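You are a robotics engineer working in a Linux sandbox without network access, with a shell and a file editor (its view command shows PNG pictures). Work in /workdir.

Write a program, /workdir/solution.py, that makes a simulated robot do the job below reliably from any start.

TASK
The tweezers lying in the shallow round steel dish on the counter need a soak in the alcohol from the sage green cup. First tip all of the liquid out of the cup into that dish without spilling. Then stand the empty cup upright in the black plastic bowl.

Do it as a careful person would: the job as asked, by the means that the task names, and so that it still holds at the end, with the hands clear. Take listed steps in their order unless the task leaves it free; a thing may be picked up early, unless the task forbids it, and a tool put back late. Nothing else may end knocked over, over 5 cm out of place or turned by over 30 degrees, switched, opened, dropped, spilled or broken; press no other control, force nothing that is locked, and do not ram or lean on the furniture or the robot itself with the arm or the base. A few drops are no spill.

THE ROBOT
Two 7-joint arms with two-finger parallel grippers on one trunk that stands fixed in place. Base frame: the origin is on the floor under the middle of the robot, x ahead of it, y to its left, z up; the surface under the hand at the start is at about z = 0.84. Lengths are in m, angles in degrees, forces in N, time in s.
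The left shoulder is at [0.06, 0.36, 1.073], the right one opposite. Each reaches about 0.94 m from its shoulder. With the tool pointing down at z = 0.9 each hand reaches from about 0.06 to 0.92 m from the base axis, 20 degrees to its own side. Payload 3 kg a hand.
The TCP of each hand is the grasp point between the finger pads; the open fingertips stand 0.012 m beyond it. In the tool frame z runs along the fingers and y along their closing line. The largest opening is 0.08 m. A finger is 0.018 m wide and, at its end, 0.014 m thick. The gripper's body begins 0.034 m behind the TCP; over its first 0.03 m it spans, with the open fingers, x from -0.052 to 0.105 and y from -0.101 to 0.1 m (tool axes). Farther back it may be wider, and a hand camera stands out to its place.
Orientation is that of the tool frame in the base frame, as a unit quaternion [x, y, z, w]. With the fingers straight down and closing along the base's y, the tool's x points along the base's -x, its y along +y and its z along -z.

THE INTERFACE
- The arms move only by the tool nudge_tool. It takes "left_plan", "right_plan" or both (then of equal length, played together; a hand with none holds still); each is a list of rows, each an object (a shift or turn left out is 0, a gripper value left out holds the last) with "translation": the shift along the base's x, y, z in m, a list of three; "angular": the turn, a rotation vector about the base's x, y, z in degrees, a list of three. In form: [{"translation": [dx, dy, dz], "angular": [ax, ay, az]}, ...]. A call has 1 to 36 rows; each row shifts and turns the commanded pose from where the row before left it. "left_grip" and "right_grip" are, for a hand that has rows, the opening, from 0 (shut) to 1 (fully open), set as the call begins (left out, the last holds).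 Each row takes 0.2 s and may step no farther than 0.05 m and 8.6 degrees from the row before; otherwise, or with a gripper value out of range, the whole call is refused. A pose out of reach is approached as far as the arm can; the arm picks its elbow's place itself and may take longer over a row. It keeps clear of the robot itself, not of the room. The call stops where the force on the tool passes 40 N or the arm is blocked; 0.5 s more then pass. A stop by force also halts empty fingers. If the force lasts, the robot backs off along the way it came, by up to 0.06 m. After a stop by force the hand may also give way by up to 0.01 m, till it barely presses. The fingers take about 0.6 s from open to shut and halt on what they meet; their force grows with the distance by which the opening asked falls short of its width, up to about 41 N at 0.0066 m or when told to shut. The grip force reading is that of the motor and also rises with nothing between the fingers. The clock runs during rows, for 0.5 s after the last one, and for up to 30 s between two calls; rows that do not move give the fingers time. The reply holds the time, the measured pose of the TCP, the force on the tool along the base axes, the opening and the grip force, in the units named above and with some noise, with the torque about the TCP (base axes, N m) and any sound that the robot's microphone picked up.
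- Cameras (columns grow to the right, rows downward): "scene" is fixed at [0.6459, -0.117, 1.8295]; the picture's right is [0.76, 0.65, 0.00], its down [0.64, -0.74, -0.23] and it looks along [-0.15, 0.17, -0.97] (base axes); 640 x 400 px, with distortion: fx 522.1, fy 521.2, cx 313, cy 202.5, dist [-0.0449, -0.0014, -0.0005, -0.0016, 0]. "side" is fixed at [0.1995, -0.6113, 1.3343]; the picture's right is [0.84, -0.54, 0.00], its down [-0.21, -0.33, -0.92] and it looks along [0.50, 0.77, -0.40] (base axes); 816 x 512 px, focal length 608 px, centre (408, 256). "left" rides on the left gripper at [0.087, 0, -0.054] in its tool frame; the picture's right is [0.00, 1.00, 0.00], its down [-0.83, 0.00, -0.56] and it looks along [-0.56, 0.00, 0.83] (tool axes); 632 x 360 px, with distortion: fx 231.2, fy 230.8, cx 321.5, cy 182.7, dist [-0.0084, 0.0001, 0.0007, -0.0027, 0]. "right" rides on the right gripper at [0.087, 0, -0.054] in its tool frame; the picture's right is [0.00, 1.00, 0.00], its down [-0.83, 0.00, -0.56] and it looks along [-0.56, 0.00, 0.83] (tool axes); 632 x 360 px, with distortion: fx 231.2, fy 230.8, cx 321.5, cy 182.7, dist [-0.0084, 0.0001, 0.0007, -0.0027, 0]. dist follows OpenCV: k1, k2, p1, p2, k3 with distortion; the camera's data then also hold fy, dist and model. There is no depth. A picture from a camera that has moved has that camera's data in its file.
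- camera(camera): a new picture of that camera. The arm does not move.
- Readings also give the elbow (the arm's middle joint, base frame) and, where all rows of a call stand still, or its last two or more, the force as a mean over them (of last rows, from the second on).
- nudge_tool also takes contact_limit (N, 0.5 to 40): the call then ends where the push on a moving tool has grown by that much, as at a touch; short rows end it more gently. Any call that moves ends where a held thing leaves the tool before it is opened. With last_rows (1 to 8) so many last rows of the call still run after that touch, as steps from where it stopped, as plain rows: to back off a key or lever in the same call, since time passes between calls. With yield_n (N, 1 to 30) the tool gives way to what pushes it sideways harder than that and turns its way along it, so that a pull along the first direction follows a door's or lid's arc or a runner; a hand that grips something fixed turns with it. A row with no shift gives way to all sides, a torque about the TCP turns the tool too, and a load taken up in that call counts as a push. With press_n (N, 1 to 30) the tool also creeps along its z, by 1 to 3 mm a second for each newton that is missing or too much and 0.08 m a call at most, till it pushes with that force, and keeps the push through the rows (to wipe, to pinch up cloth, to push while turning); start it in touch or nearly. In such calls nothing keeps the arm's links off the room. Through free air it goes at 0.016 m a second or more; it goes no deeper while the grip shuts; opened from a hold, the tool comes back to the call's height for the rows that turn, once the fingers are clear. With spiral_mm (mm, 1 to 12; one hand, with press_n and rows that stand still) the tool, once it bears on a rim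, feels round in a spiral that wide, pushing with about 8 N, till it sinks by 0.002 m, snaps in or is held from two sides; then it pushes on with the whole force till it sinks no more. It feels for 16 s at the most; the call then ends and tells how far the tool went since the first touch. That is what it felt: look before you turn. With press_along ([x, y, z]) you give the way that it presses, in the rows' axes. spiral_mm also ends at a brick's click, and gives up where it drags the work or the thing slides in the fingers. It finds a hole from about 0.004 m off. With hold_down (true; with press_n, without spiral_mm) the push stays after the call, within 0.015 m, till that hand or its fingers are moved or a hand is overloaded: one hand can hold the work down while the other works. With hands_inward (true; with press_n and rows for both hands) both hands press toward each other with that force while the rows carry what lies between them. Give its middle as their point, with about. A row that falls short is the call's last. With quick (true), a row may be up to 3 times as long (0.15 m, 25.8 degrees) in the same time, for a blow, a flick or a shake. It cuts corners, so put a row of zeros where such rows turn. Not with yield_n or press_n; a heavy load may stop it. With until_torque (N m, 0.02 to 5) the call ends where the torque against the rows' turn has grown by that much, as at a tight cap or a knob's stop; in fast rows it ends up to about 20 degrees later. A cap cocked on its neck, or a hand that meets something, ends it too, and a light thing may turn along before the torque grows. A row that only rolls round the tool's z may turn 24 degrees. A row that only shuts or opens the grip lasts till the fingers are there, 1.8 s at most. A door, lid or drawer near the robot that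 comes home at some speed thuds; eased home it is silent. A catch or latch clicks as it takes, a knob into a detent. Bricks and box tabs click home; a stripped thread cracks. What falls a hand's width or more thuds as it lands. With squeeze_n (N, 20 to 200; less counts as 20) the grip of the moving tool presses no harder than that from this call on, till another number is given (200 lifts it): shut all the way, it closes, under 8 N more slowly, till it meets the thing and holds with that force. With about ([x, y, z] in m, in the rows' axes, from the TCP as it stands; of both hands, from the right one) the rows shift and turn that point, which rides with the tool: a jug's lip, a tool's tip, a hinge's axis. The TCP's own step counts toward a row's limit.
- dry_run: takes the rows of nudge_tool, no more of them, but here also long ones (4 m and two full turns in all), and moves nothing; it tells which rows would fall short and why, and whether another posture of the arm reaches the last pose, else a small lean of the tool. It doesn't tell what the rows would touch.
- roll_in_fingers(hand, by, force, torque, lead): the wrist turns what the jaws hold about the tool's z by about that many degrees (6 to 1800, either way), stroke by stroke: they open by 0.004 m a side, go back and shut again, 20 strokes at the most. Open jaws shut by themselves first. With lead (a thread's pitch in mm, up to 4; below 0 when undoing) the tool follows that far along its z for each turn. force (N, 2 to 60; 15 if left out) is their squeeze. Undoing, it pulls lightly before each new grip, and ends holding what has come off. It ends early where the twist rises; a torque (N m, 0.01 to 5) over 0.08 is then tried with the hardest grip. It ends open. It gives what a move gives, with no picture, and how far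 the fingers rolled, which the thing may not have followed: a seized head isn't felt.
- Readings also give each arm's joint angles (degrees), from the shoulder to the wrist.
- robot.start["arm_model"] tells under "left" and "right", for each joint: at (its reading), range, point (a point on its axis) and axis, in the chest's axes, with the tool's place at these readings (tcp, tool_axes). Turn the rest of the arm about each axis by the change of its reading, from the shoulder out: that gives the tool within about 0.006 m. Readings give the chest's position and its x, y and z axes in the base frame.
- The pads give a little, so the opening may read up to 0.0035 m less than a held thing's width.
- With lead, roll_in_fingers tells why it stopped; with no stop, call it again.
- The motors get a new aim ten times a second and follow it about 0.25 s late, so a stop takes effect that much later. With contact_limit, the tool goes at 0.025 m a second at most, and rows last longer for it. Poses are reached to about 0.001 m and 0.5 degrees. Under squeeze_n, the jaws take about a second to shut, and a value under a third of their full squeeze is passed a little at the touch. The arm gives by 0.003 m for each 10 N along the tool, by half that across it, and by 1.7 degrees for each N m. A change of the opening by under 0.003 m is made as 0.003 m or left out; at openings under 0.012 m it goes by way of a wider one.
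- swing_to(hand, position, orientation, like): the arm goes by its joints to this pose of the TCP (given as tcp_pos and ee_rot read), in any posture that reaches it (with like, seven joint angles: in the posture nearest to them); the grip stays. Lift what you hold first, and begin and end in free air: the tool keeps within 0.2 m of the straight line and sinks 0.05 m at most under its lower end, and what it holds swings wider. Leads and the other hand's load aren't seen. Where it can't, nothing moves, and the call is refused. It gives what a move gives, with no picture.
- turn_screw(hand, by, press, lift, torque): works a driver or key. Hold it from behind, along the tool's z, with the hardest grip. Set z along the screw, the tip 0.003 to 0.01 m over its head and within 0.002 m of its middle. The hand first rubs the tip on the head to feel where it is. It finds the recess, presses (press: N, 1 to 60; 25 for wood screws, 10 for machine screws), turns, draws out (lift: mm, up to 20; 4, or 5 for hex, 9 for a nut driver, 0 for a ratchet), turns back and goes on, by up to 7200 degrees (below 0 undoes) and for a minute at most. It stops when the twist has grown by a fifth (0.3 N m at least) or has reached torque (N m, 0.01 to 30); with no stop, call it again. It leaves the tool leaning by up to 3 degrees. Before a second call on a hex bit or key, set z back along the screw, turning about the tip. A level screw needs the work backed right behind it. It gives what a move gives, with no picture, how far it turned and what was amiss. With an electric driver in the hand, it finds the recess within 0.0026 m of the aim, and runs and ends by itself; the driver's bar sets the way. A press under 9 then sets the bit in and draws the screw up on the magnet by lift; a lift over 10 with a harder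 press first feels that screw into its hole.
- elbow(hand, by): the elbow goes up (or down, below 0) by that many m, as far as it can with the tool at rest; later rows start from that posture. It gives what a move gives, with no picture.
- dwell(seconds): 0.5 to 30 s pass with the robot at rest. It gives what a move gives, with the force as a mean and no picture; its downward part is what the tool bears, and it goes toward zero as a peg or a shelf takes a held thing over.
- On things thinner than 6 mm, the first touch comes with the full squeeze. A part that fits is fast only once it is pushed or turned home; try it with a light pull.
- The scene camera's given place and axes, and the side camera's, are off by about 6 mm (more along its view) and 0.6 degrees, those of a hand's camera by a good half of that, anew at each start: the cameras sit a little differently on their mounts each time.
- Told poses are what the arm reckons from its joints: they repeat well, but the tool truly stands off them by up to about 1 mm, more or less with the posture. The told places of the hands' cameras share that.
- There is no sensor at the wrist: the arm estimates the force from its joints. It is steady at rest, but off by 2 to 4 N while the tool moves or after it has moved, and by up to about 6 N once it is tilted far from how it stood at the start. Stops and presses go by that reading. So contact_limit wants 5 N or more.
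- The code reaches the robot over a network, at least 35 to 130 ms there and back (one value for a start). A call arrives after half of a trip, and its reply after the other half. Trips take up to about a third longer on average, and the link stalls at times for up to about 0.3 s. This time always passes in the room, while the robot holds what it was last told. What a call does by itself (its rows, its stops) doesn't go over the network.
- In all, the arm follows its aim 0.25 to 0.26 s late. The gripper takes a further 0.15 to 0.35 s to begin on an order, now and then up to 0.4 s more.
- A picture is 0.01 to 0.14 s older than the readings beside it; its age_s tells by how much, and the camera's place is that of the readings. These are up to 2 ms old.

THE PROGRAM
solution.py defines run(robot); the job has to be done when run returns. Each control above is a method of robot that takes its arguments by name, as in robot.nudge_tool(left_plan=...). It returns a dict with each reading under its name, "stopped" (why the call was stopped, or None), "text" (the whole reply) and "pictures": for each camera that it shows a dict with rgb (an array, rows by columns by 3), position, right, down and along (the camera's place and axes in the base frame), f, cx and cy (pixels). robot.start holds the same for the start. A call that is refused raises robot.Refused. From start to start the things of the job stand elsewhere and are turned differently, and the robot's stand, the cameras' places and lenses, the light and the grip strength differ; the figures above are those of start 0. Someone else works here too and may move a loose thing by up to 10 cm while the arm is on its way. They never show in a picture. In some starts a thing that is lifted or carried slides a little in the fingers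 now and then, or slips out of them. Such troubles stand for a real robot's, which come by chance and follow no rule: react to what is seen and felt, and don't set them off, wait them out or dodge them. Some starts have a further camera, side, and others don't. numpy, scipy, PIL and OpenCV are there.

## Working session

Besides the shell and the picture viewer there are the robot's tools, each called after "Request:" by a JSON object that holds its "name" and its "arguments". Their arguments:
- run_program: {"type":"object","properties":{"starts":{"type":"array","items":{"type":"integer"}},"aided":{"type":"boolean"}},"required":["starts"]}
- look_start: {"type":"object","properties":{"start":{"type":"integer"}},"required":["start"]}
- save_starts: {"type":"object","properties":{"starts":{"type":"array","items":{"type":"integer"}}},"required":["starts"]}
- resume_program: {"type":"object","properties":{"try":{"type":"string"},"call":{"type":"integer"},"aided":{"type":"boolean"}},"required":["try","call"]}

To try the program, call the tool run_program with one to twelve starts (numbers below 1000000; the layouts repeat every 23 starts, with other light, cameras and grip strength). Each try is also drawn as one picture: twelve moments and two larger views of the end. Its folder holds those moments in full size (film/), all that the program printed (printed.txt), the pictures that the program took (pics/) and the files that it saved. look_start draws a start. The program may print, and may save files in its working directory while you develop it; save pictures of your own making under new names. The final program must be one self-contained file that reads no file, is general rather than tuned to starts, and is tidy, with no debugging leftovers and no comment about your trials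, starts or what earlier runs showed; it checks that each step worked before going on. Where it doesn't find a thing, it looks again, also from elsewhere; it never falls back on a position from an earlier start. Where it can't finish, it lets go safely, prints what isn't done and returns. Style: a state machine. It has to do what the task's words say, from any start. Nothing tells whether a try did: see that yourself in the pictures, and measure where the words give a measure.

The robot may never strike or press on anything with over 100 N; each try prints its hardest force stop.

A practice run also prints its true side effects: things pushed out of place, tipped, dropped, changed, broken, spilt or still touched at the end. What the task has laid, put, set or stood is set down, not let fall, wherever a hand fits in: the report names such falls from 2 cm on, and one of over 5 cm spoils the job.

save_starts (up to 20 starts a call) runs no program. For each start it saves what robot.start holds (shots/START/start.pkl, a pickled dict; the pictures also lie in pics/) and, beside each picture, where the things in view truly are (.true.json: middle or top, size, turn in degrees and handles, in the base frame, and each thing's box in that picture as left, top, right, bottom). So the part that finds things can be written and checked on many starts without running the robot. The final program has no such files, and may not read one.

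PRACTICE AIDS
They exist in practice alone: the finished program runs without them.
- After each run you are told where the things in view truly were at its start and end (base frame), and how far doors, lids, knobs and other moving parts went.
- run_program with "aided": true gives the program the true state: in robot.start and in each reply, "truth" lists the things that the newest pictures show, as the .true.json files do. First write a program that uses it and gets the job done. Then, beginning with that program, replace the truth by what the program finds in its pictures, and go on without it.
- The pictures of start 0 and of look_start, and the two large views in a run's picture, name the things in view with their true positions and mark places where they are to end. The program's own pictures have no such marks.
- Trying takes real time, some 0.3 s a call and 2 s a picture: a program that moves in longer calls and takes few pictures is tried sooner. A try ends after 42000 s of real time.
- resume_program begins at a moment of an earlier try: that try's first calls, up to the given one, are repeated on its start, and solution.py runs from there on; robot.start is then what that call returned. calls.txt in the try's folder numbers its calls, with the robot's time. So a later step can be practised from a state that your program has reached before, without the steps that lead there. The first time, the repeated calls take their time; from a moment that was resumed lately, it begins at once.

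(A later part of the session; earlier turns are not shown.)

View /workdir/dev/m_scene.png

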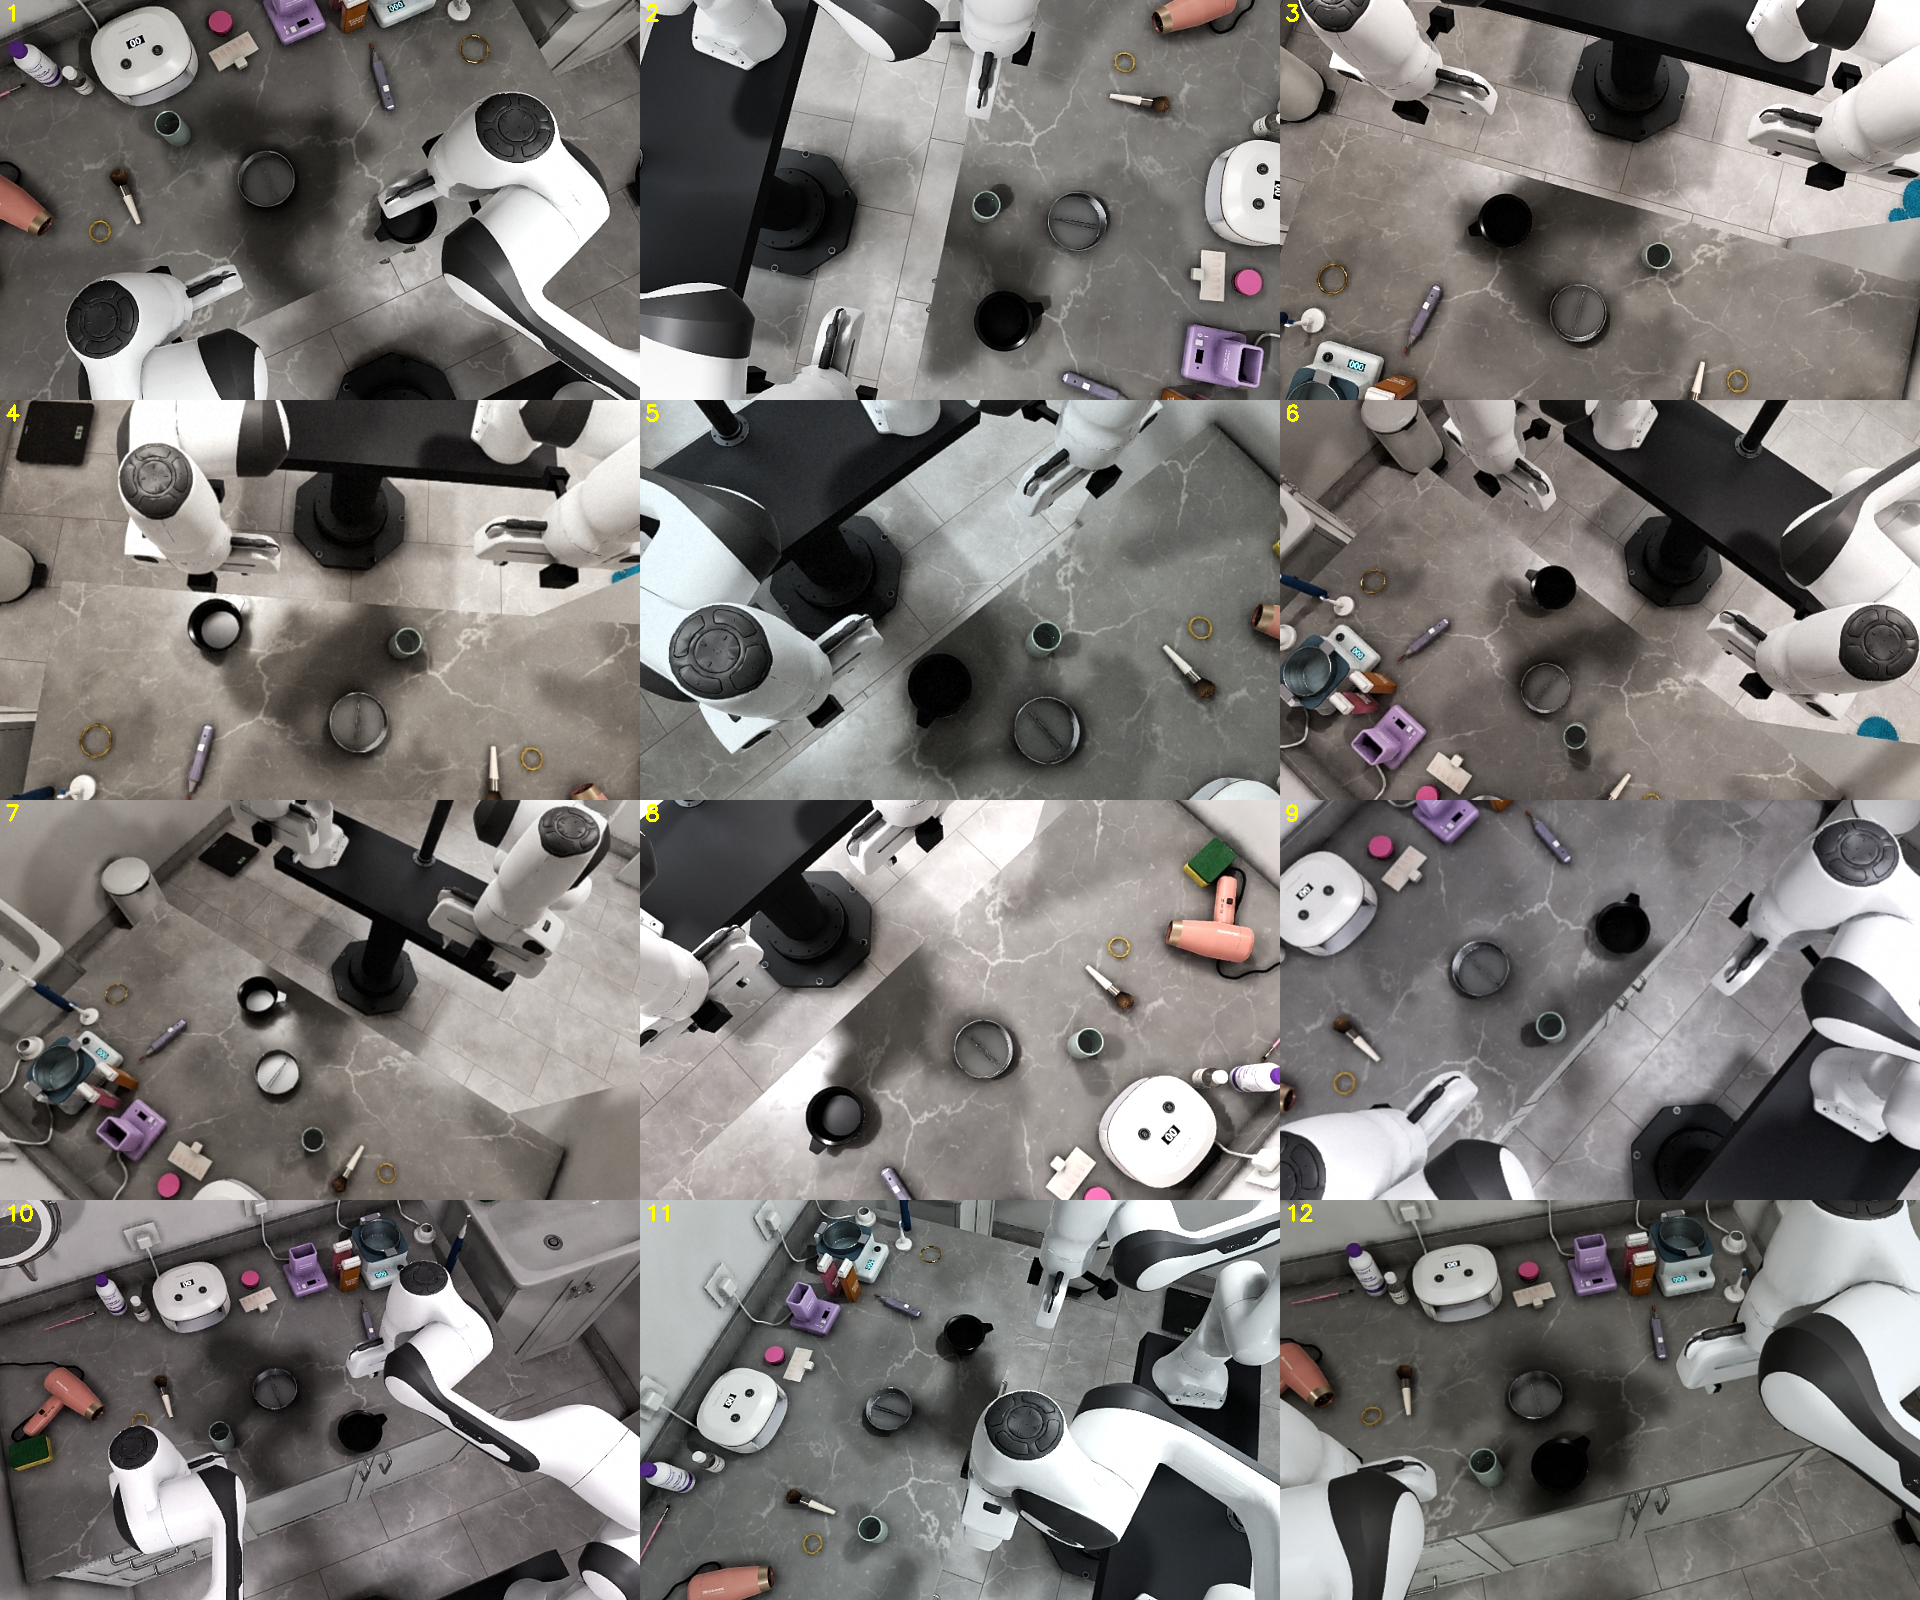

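View /workdir/dev/m_left.png

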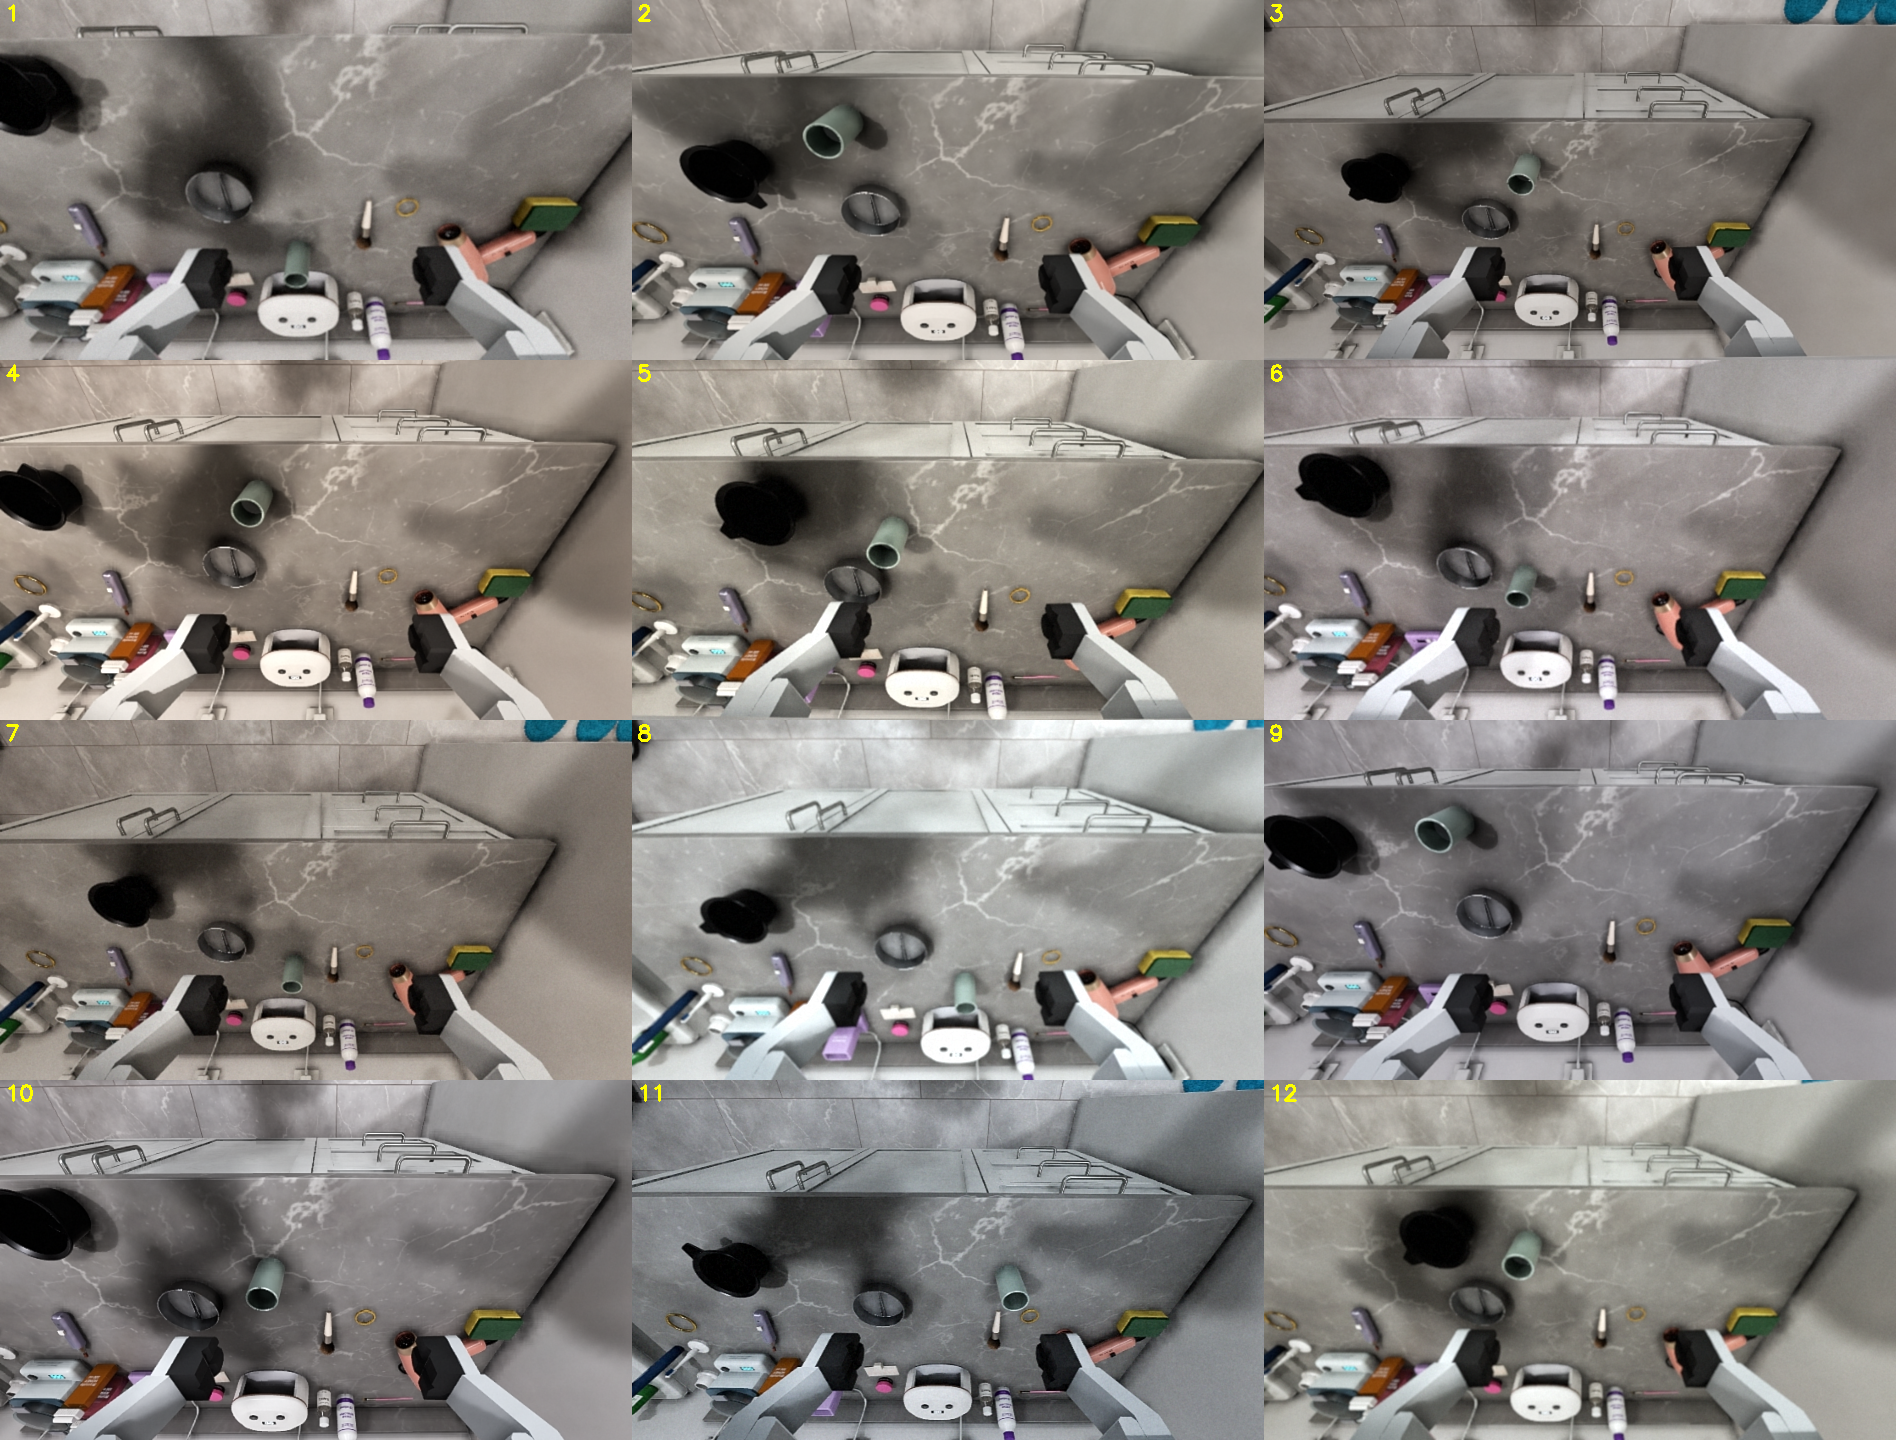

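View /workdir/dev/m_side.png

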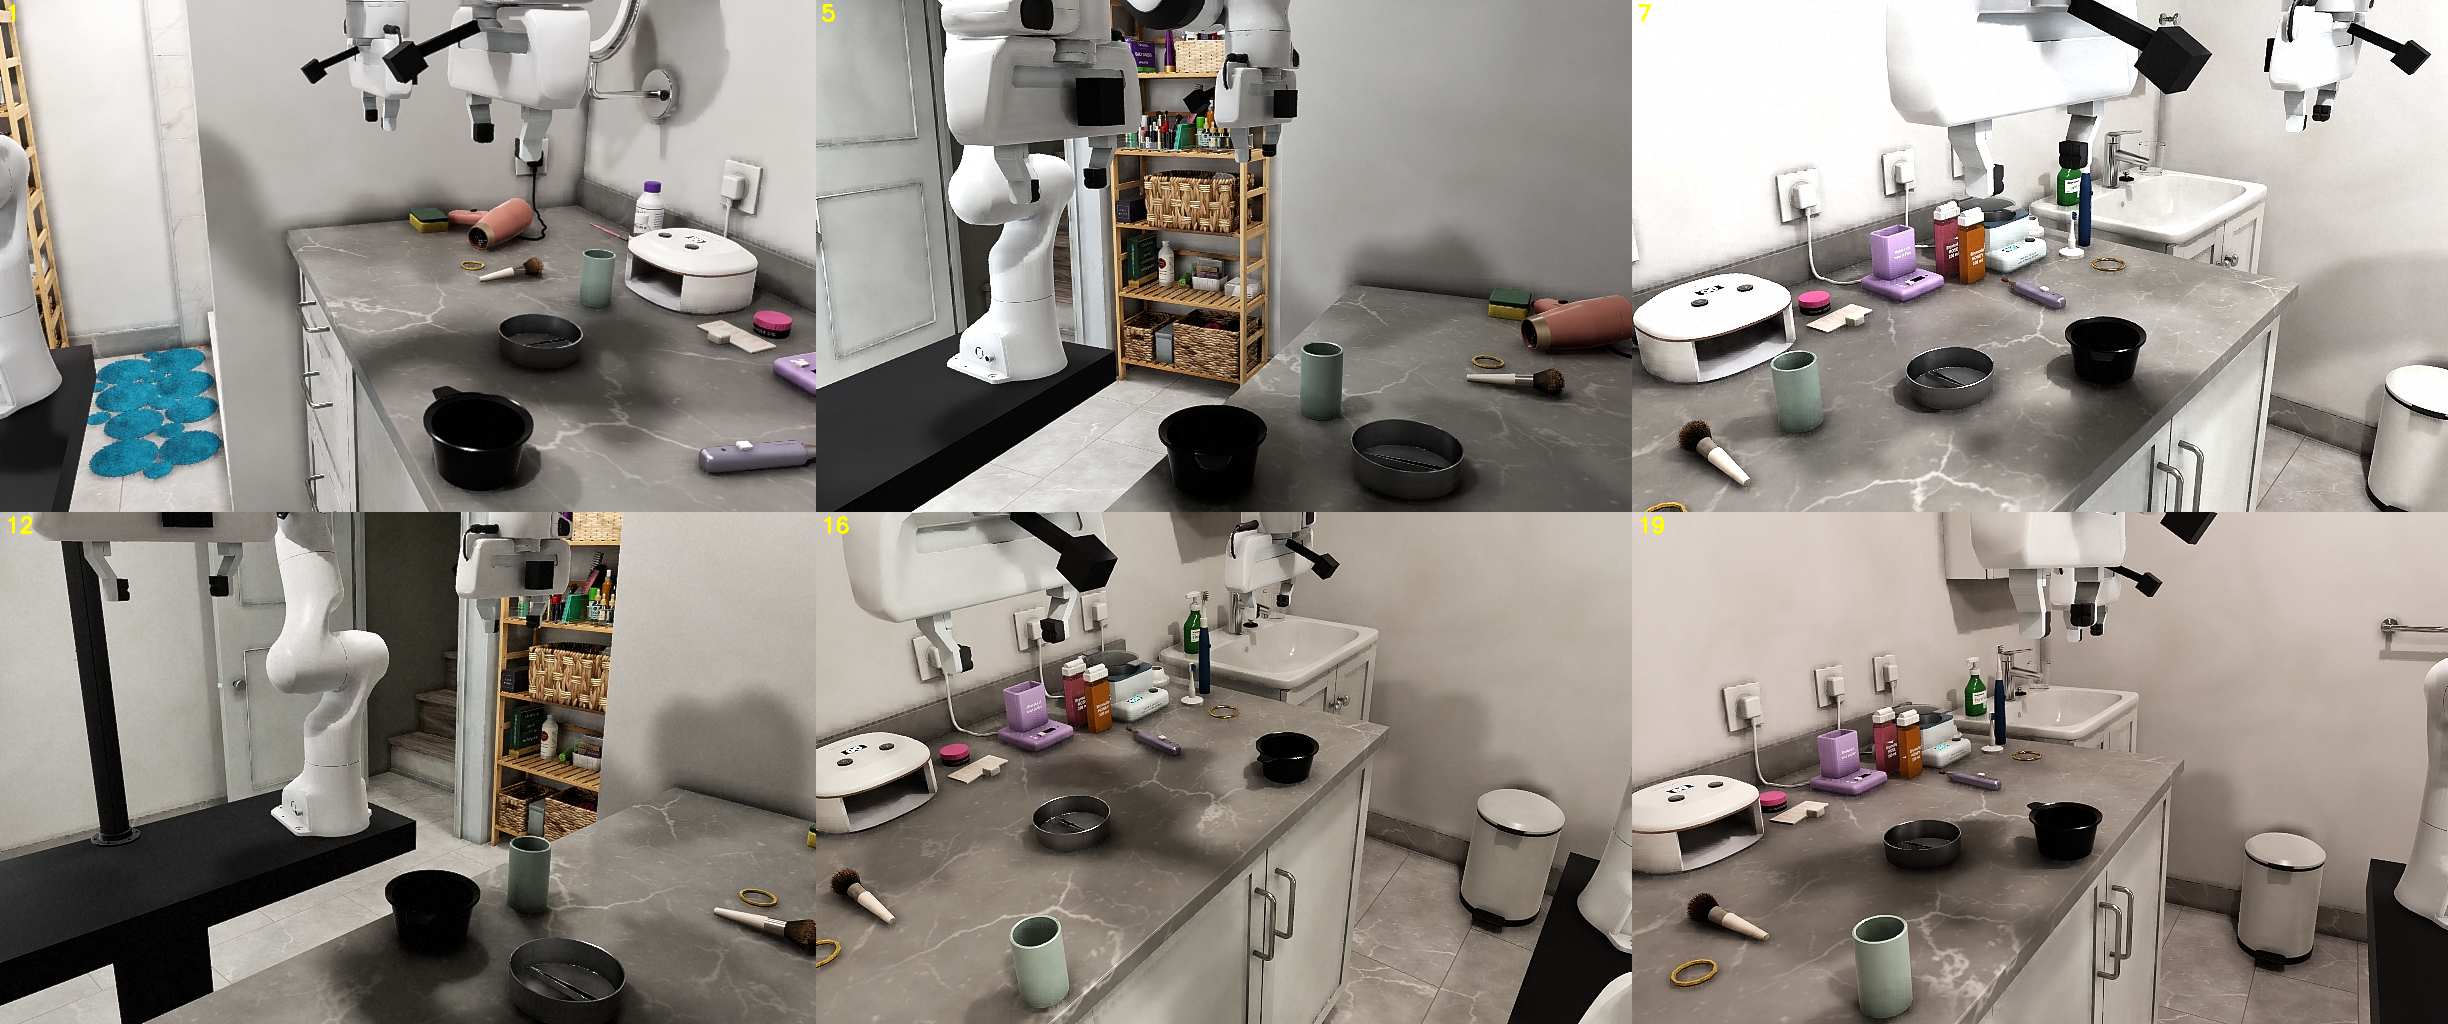

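```bash
cd /workdir; cat > dev/common.py <<'E'
import json,pickle,glob,os,numpy as np,cv2
from scipy.spatial.transform import Rotation as Rot
def load(s):
    d=pickle.load(open(f'/workdir/shots/{s}/start.pkl','rb'))
    T={}
    for f in glob.glob(f'/workdir/shots/{s}/pics/*.true.json'):
        for t in json.load(open(f))['things']: T[t['name']]=t
    return d,T
def project(c,P):
    P=np.asarray(P,float)-c['position']
    x=P@c['right'];y=P@c['down'];z=P@c['along']
    x=x/z;y=y/z
    if 'dist' in c:
        k1,k2,p1,p2,k3=c['dist'];r=x*x+y*y;g=1+r*(k1+r*(k2+r*k3))
        x,y=x*g+2*p1*x*y+p2*(r+2*x*x),y*g+p1*(r+2*y*y)+2*p2*x*y
    return np.stack([c['f']*x+c['cx'],c.get('fy',c['f'])*y+c['cy']],-1)
E
cat > dev/hand.py <<'E'
from common import *
out=[]
for s in range(32):
    d,T=load(s); c=d['pictures']['side']
    for h in ('left','right'):
        p=np.array(d[h+'_tcp_pos']); v=p-c['position']; 
        uv=project(c,p)
        if 60<uv[0]<760 and 110<uv[1]<500: print(s,h,np.round(v,2),uv.round())
E
cd dev; python3 hand.py
```

```text
0 right [ 0.41  0.33 -0.13] [601. 159.]
1 right [ 0.28  0.58 -0.1 ] [502. 129.]
2 left [ 0.39 -0.38 -0.1 ] [283. 186.]
3 left [ 0.33 -0.29 -0.14] [264. 171.]
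4 right [-0.26  0.55 -0.17] [359. 185.]
5 left [-0.38  0.9  -0.07] [439. 148.]
5 right [-0.36  0.46 -0.06] [240. 175.]
6 left [ 0.32 -0.39  0.  ] [291. 134.]
6 right [ 0.32 -0.92 -0.03] [544. 162.]
7 left [ 0.27 -0.35 -0.09] [399. 166.]
7 right [ 0.24 -0.82 -0.11] [675. 119.]
8 right [-0.44  0.63 -0.1 ] [218. 121.]
9 right [-0.59 -0.87 -0.04] [408. 143.]
11 left [ 0.61 -0.7  -0.06] [410. 175.]
11 right [ 0.6  -1.1  -0.09] [560. 183.]
13 right [-0.49 -0.87 -0.05] [329. 132.]
14 left [-0.29  1.18 -0.27] [411. 139.]
14 right [-0.21  0.81 -0.25] [400. 192.]
16 left [ 0.42 -0.32 -0.14] [197. 127.]
18 left [-0.34  1.02 -0.06] [437. 140.]
18 right [-0.22  0.6  -0.02] [416. 129.]
19 right [ 0.35 -0.93 -0.1 ] [456. 118.]
20 right [-0.52  0.38 -0.19] [190. 156.]
21 left [ 0.21 -0.51 -0.06] [474. 142.]
21 right [ 0.27 -0.99 -0.08] [563. 124.]
23 left [ 0.38  1.2  -0.31] [310. 132.]
23 right [ 0.5   0.67 -0.33] [536. 233.]
24 right [ 0.38  0.37 -0.16] [585. 144.]
26 left [-0.34  0.95 -0.06] [341. 138.]
26 right [-0.34  0.53 -0.05] [184. 156.]
27 right [ 0.51  0.25 -0.21] [591. 209.]
28 left [-0.47  1.25 -0.05] [391. 176.]
28 right [-0.45  0.84 -0.08] [295. 208.]
29 left [-0.5   0.89 -0.02] [392. 151.]
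30 right [-0.28  0.48 -0.17] [204. 211.]
31 right [-0.29  0.65 -0.17] [252. 125.]
```

```bash
cd /workdir/dev; cat > hand2.py <<'E'
from common import *
out=[]
for s,h in [(14,'right'),(20,'right'),(27,'right'),(30,'right'),(4,'right'),(7,'left')]:
    d,T=load(s); c=d['pictures']['side']
    p=np.array(d[h+'_tcp_pos']); R=Rot.from_quat(d[h+'_ee_rot']).as_matrix()
    uv=project(c,p+[0,0,0.06]); k=2.5
    A=np.array([[k,0,320-k*uv[0]],[0,k,280-k*uv[1]]])
    im=cv2.warpAffine(c['rgb'][:,:,::-1],A,(640,560),flags=cv2.INTER_CUBIC)
    def L(a,b,col):
        q=project(c,p+np.array([a,b])@R.T)*k+A[:,2]; cv2.line(im,tuple(q[0].astype(int)),tuple(q[1].astype(int)),col,1)
    for z in (-0.034,-0.064):
        P=[(-.052,-.1,z),(.105,-.1,z),(.105,.1,z),(-.052,.1,z)]
        for i in range(4): L(P[i],P[(i+1)%4],(0,0,255))
    L((0,-.04,0),(0,.04,0),(0,255,0))
    out.append(im)
cv2.imwrite('hand.png',np.vstack([np.hstack(out[:3]),np.hstack(out[3:])]))
E
python3 hand2.py
```

```text
(no output)
```

View /workdir/dev/hand.png

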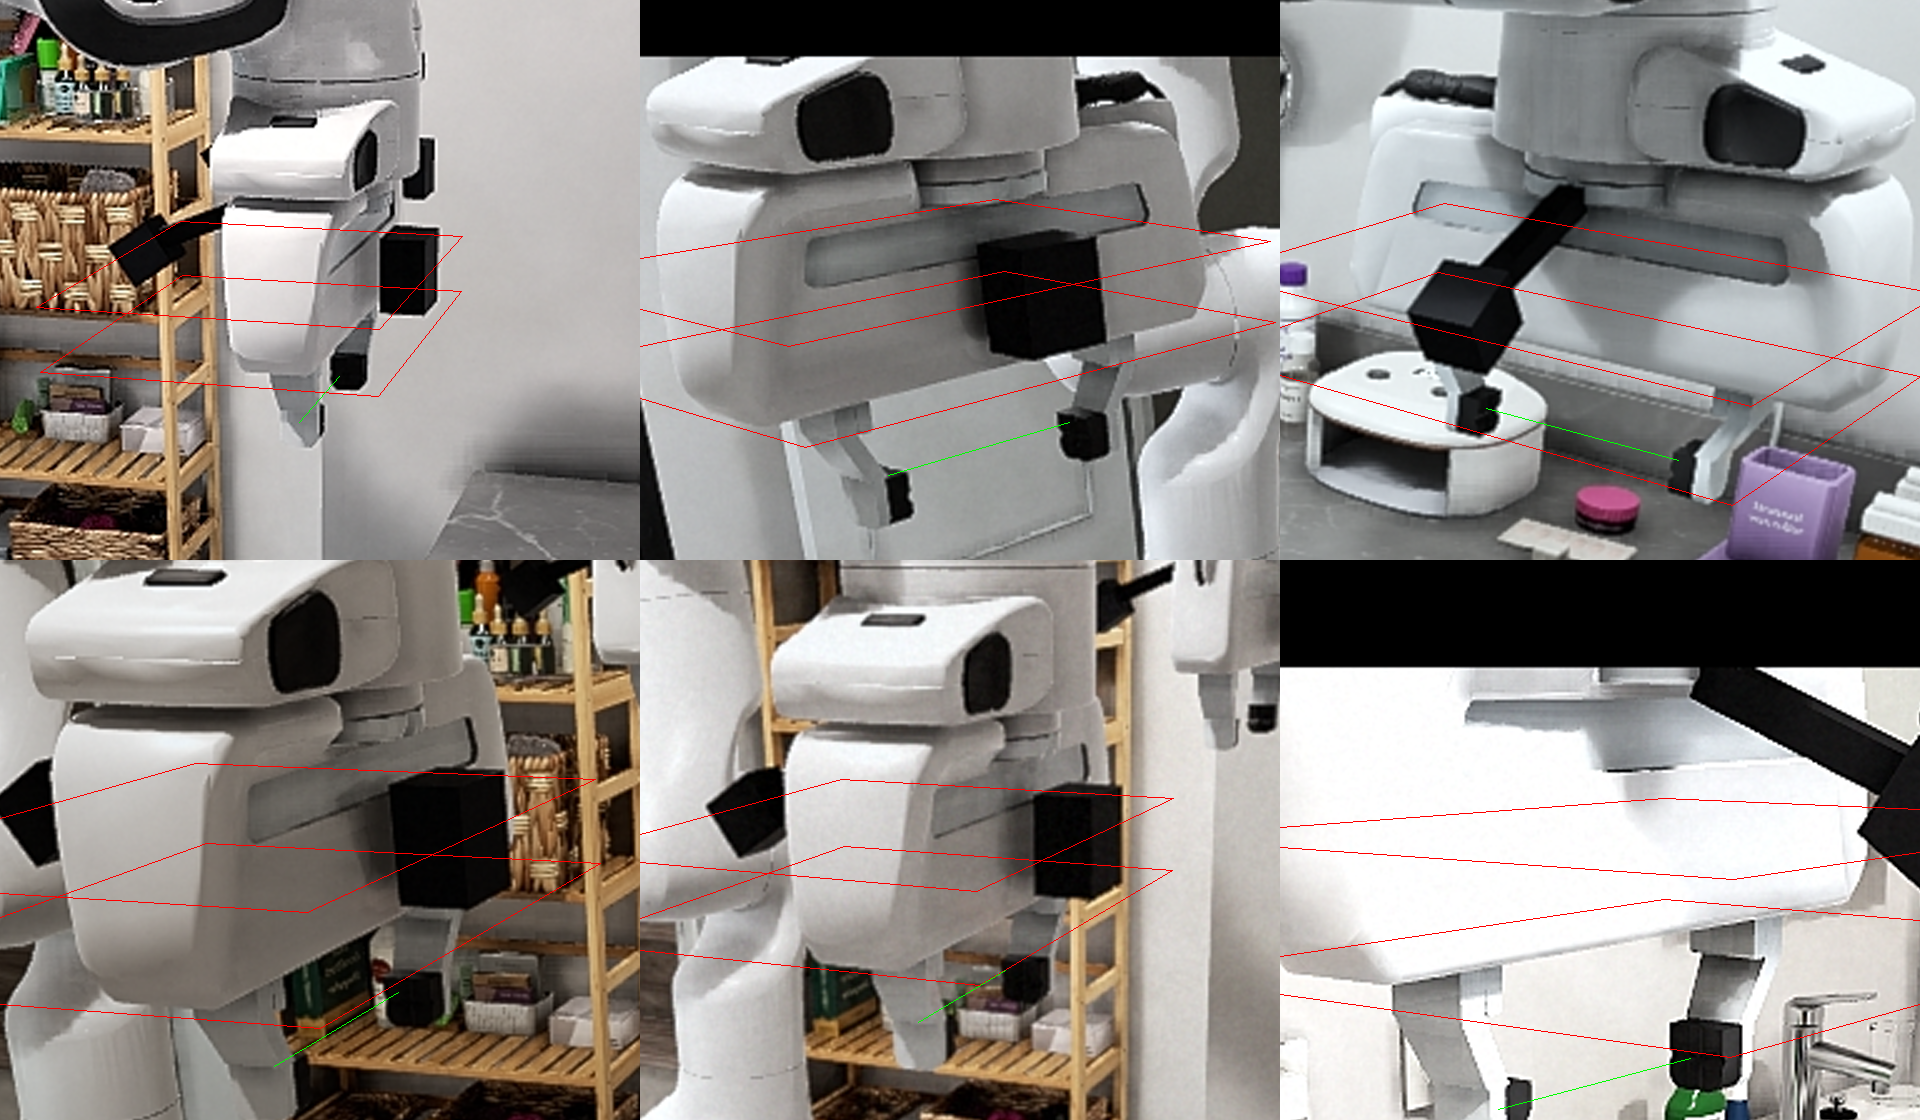

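```bash
cd /workdir; cat > solution.py <<'E'
import numpy as np, time
from scipy.spatial.transform import Rotation as Rot
def pose(heading,tilt):
    h,t=np.radians([heading,tilt])
    f=np.array([np.cos(h),np.sin(h),0]);up=np.array([0,0,1.])
    z=np.sin(t)*f-np.cos(t)*up; x=np.cos(t)*f+np.sin(t)*up
    return np.column_stack([x,np.cross(z,x),z])
def show(r):
    print({k:(v if k!='pictures' else list(v)) for k,v in r.items() if k not in('text','arm_model')}); print('TEXT',r['text']); print('-----')
def run(robot):
    print([a for a in dir(robot) if not a.startswith('_')])
    print(robot.start['truth'])
    t=time.time()
    r=robot.swing_to(hand='left',position=[0.70,0.25,1.08],orientation=list(Rot.from_matrix(pose(-10,50)).as_quat()))
    show(r); print(time.time()-t); t=time.time()
    r=robot.dry_run(left_plan=[{'translation':[0.1,0,0]},{'translation':[0.1,-0.05,-0.1]},{'translation':[0.072,-0.019,-0.068]},{'translation':[0.05,0,0]}])
    show(r); print(time.time()-t); t=time.time()
    r=robot.dry_run(left_plan=[{'angular':[60,0,-50]},{'angular':[60,0,-50]}])
    show(r); print(time.time()-t); t=time.time()
    r=robot.dry_run(left_plan=[{'angular':[-60,0,50]},{'angular':[-60,0,50]}])
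    show(r); print(time.time()-t); t=time.time()
    r=robot.nudge_tool(left_plan=[{'translation':[-0.02,0,0]}]*3)
    show(r); print(time.time()-t); t=time.time()
    for c in ('left','scene','side'):
        r=robot.camera(camera=c)
        show(r); print(time.time()-t); t=time.time()
    r=robot.dwell(seconds=1)
    show(r); print(time.time()-t); t=time.time()
E
```

```text
(no output)
```

Request:
{"name": "run_program", "arguments": {"starts": [0], "aided": true}}

```text
start 0: the program ran to its end; ended at 9 s after 9 calls; force stops 0; side effects: none; picture: runs/003_start0/film.png
truly, at the start (base frame, m): sage tool cup middle [0.657, 0.153, 0.882], turned 169.0 degrees; steel instrument dish middle [0.8, 0.05, 0.856], turned 0.0 degrees; black tint bowl middle [0.61, -0.197, 0.868], turned 3.0 degrees; nail drill switch middle [0.873, -0.258, 0.865], slid to 0.0 (shut 0.0, open 0.012)
truly, at the end (base frame, m): sage tool cup middle [0.657, 0.153, 0.882], turned 169.0 degrees; steel instrument dish middle [0.8, 0.05, 0.856], turned 0.0 degrees; black tint bowl middle [0.61, -0.197, 0.868], turned 3.0 degrees; sprung leg of the tweezers middle [0.798, 0.053, 0.848], turned to 0.0 degrees (shut 0.0, open 5.0); steel tweezers middle [0.8, 0.048, 0.848], turned 0.0 degrees; yellow hair tie middle [0.85, 0.41, 0.842], turned 0.0 degrees; big kabuki brush middle [0.892, 0.328, 0.853], turned -90.0 degrees; nail drill switch middle [0.873, -0.258, 0.865], slid to 0.0 (shut 0.0, open 0.012)
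truly, parts that move: nail drill switch slides from 0 (shut) to 12 (open) mm: 0 at the start, 0 to 0 on the way, 0 at the end; sprung leg of the tweezers turns from 0 (shut) to 5 (open) degrees: 0 at the start, 0 to 0 on the way, 0 at the end; half-minute key slides from 0 (shut) to 2 (open) mm: -0 at the start, -0 to -0 on the way, -0 at the end
 [0.0, 1.0, 0.0, 0.0], 'right_wrist_force': [0.2, -0.6, 1.3], 'right_mean force': [0.25, -0.75, 1.45], 'right_wrist_torque': [0.06, -0.01, 0.03], 'right_finger_gap': 0.08, 'right_grasp_force': 0.1, 'right_joint angles': [5.3, -1.5, 3.2, 100.4, 0.1, 81.1, 8.5], 'right_elbow': [0.1328, -0.3491, 1.391], 'chest position': [-0.0001, 0.0001, 1.073], 'chest axes': [[1.0, 0.0, 0.0], [0.0, 1.0, 0.0], [0.0, 0.0, 1.0]], 'truth': [{'name': 'sage tool cup', 'centre': [0.657, 0.153, 0.882], 'size': [0.052, 0.052, 0.085], 'yaw': 169.0, 'tilt': 0, 'foot_top_z': [0.84, 0.925]}, {'name': 'steel instrument dish', 'centre': [0.8, 0.05, 0.856], 'size': [0.116, 0.113, 0.032], 'yaw': 0.0, 'tilt': 0, 'foot_top_z': [0.84, 0.872]}, {'name': 'black tint bowl', 'centre': [0.61, -0.197, 0.868], 'size': [0.134, 0.109, 0.057], 'yaw': 3.0, 'tilt': 0, 'foot_top_z': [0.84, 0.897]}, {'name': 'sprung leg of the tweezers', 'centre': [0.798, 0.053, 0.848], 'moves': 'turns', 'axis': [0.0, 0.0, -1.0], 'pivot': [0.756, 0.05, 0.848], 'now': 0.0, 'shut_open': [0.0, 5.0]}, {'name': 'steel tweezers', 'centre': [0.8, 0.048, 0.848], 'size': [0.088, 0.005, 0.008], 'yaw': 0.0, 'tilt': 0, 'foot_top_z': [0.844, 0.852]}, {'name': 'yellow hair tie', 'centre': [0.85, 0.41, 0.842], 'size': [0.049, 0.049, 0.007], 'yaw': 0.0, 'tilt': 0, 'foot_top_z': [0.839, 0.846]}, {'name': 'big kabuki brush', 'centre': [0.892, 0.328, 0.853], 'size': [0.038, 0.038, 0.125], 'yaw': -90.0, 'tilt': 83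, 'foot_top_z': [0.823, 0.883]}, {'name': 'nail drill switch', 'centre': [0.873, -0.258, 0.865], 'handles': [[0.873, -0.258, 0.865]], 'moves': 'slides', 'axis': [0.98, -0.17, 0.0], 'now': 0.0, 'shut_open': [0.0, 0.012]}], 'pictures': []}
TEXT time: 8.4
left_tcp_pos: [0.6403, 0.2499, 1.0802]
left_ee_rot: [0.903, -0.079, 0.42, 0.036]
left_wrist_force: [-0.1, 1.9, 1.8]
left_mean force: [0.01, 1.91, 1.8]
left_wrist_torque: [0.14, 0.3, -0.06]
left_finger_gap: 0.08
left_grasp_force: 0.0
left_joint angles: [0.0, -0.2, -0.4, 132.4, -78.6, -8.0, -108.3]
left_elbow: [0.1409, 0.361, 1.389]
right_tcp_pos: [0.6082, -0.2773, 1.2061]
right_ee_rot: [0.0, 1.0, 0.0, 0.0]
right_wrist_force: [0.2, -0.6, 1.3]
right_mean force: [0.25, -0.75, 1.45]
right_wrist_torque: [0.06, -0.01, 0.03]
right_finger_gap: 0.08
right_grasp_force: 0.1
right_joint angles: [5.3, -1.5, 3.2, 100.4, 0.1, 81.1, 8.5]
right_elbow: [0.1328, -0.3491, 1.391]
chest position: [-0.0001, 0.0001, 1.073]
chest axes: [[1.0, 0.0, 0.0], [0.0, 1.0, 0.0], [0.0, 0.0, 1.0]]
-----
0.9818296432495117
```

```bash
cd /workdir; ls -R runs/003_start0 | head -60; cat runs/003_start0/calls.txt; python3 - <<'E'
import re
t=open('runs/003_start0/printed.txt').read()
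t=re.sub(r"'truth': \[.*\], 'pictures'","'pictures'",t)
for l in t.split('\n'):
    if l.startswith('right_') or l.startswith('chest'): continue
    if l.startswith("{'stopped'"): l=l[:30]+' ... '+l[-200:]
    print(l[:700])
E
```

```text
runs/003_start0:
calls.txt
film
film.png
pics
printed.txt
solution.py

runs/003_start0/film:
00_0s.png
01_0s.png
02_6s.png
03_6s.png
04_6s.png
05_6s.png
06_7s.png
07_7s.png
08_7s.png
09_7s.png
10_9s.png
11_9s.png

runs/003_start0/pics:
000_left.json
000_left.png
000_right.json
000_right.png
000_scene.json
000_scene.png
000_side.json
000_side.png
007_left.json
007_left.png
008_scene.json
008_scene.png
009_side.json
009_side.png
1 4.4 s swing_to
2 4.5 s dry_run
3 4.7 s dry_run
4 4.8 s dry_run
5 6.4 s nudge_tool
6 6.5 s camera
7 6.7 s camera
8 6.8 s camera
9 8.4 s dwell
['Refused', 'start']
[{'name': 'sage tool cup', 'centre': [0.657, 0.153, 0.882], 'size': [0.052, 0.052, 0.085], 'yaw': 169.0, 'tilt': 0, 'foot_top_z': [0.84, 0.925]}, {'name': 'steel instrument dish', 'centre': [0.8, 0.05, 0.856], 'size': [0.116, 0.113, 0.032], 'yaw': 0.0, 'tilt': 0, 'foot_top_z': [0.84, 0.872]}, {'name': 'black tint bowl', 'centre': [0.61, -0.197, 0.868], 'size': [0.134, 0.109, 0.057], 'yaw': 3.0, 'tilt': 0, 'foot_top_z': [0.84, 0.897]}, {'name': 'nail drill switch', 'centre': [0.873, -0.258, 0.865], 'handles': [[0.873, -0.258, 0.865]], 'moves': 'slides', 'axis': [0.98, -0.17, 0.0], 'now': 0.0, 'shut_open': [0.0, 0.012]}]
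{'stopped': None, 'time': 4.4, ... .5, 3.2, 100.4, 0.1, 81.1, 8.5], 'right_elbow': [0.1331, -0.349, 1.3909], 'chest position': [-0.0001, 0.0001, 1.073], 'chest axes': [[1.0, 0.0, 0.0], [0.0, 1.0, 0.0], [0.0, 0.0, 1.0]], 'pictures': []}
TEXT time: 4.4
left_tcp_pos: [0.6993, 0.2499, 1.0803]
left_ee_rot: [0.903, -0.08, 0.42, 0.036]
left_wrist_force: [-0.8, 3.5, 1.4]
left_wrist_torque: [0.16, 0.18, -0.22]
left_finger_gap: 0.08
left_grasp_force: 0.1
left_joint angles: [-5.3, 7.3, 8.2, 128.1, -44.2, -6.8, -141.5]
left_elbow: [0.1813, 0.359, 1.3762]
-----
2.9682514667510986
{'stopped': None, 'left hand w ... {'stopped': None, 'left hand would fall short': 'row 4 (row 4: the arm is stretched; short by 0.051 m and 0.0 degrees; no clear posture reaches the last pose from here)', 'pictures': []}
TEXT left hand would fall short: row 4 (row 4: the arm is stretched; short by 0.051 m and 0.0 degrees; no clear posture reaches the last pose from here)
-----
0.3135695457458496
{'stopped': None, 'left hand w ... ped': None, 'left hand would fall short': 'row 2 (row 2: joint 7 at its end (1 is at the shoulder); short by 0.0 m and 65.0 degrees; another posture of the arm reaches the last pose)', 'pictures': []}
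TEXT left hand would fall short: row 2 (row 2: joint 7 at its end (1 is at the shoulder); short by 0.0 m and 65.0 degrees; another posture of the arm reaches the last pose)
-----
0.2796905040740967
{'stopped': None, 'every row i ... {'stopped': None, 'every row is in reach': '', 'pictures': []}
TEXT every row is in reach
-----
0.15162444114685059
{'stopped': None, 'time': 6.4, ... 3912], "left joints allow a turn about the tool's z of": [110.0, -230.0], 'chest position': [-0.0001, 0.0001, 1.073], 'chest axes': [[1.0, 0.0, 0.0], [0.0, 1.0, 0.0], [0.0, 0.0, 1.0]], 'pictures': []}
TEXT time: 6.4
left_tcp_pos: [0.6403, 0.2499, 1.0801]
left_ee_rot: [0.903, -0.08, 0.42, 0.036]
left_wrist_force: [0.2, 2.0, 1.8]
left_wrist_torque: [0.14, 0.3, -0.07]
left_finger_gap: 0.08
left_grasp_force: 0.0
left_joint angles: [0.0, -0.2, -0.4, 132.3, -78.7, -8.0, -108.2]
left_elbow: [0.1409, 0.361, 1.389]
left joints allow a turn about the tool's z of: [110.0, -230.0]
-----
1.1850824356079102
{'stopped': None, 'taken': '', ... {'stopped': None, 'taken': '', 'pictures': ['left']}
TEXT taken
-----
0.6437318325042725
{'stopped': None, 'taken': '', ... {'stopped': None, 'taken': '', 'pictures': ['scene']}
TEXT taken
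-----
0.49278903007507324
{'stopped': None, 'taken': '', ... {'stopped': None, 'taken': '', 'pictures': ['side']}
TEXT taken
-----
0.553769588470459
{'stopped': None, 'time': 8.4, ... .5, 3.2, 100.4, 0.1, 81.1, 8.5], 'right_elbow': [0.1328, -0.3491, 1.391], 'chest position': [-0.0001, 0.0001, 1.073], 'chest axes': [[1.0, 0.0, 0.0], [0.0, 1.0, 0.0], [0.0, 0.0, 1.0]], 'pictures': []}
TEXT time: 8.4
left_tcp_pos: [0.6403, 0.2499, 1.0802]
left_ee_rot: [0.903, -0.079, 0.42, 0.036]
left_wrist_force: [-0.1, 1.9, 1.8]
left_mean force: [0.01, 1.91, 1.8]
left_wrist_torque: [0.14, 0.3, -0.06]
left_finger_gap: 0.08
left_grasp_force: 0.0
left_joint angles: [0.0, -0.2, -0.4, 132.4, -78.6, -8.0, -108.3]
left_elbow: [0.1409, 0.361, 1.389]
-----
0.9818296432495117
```

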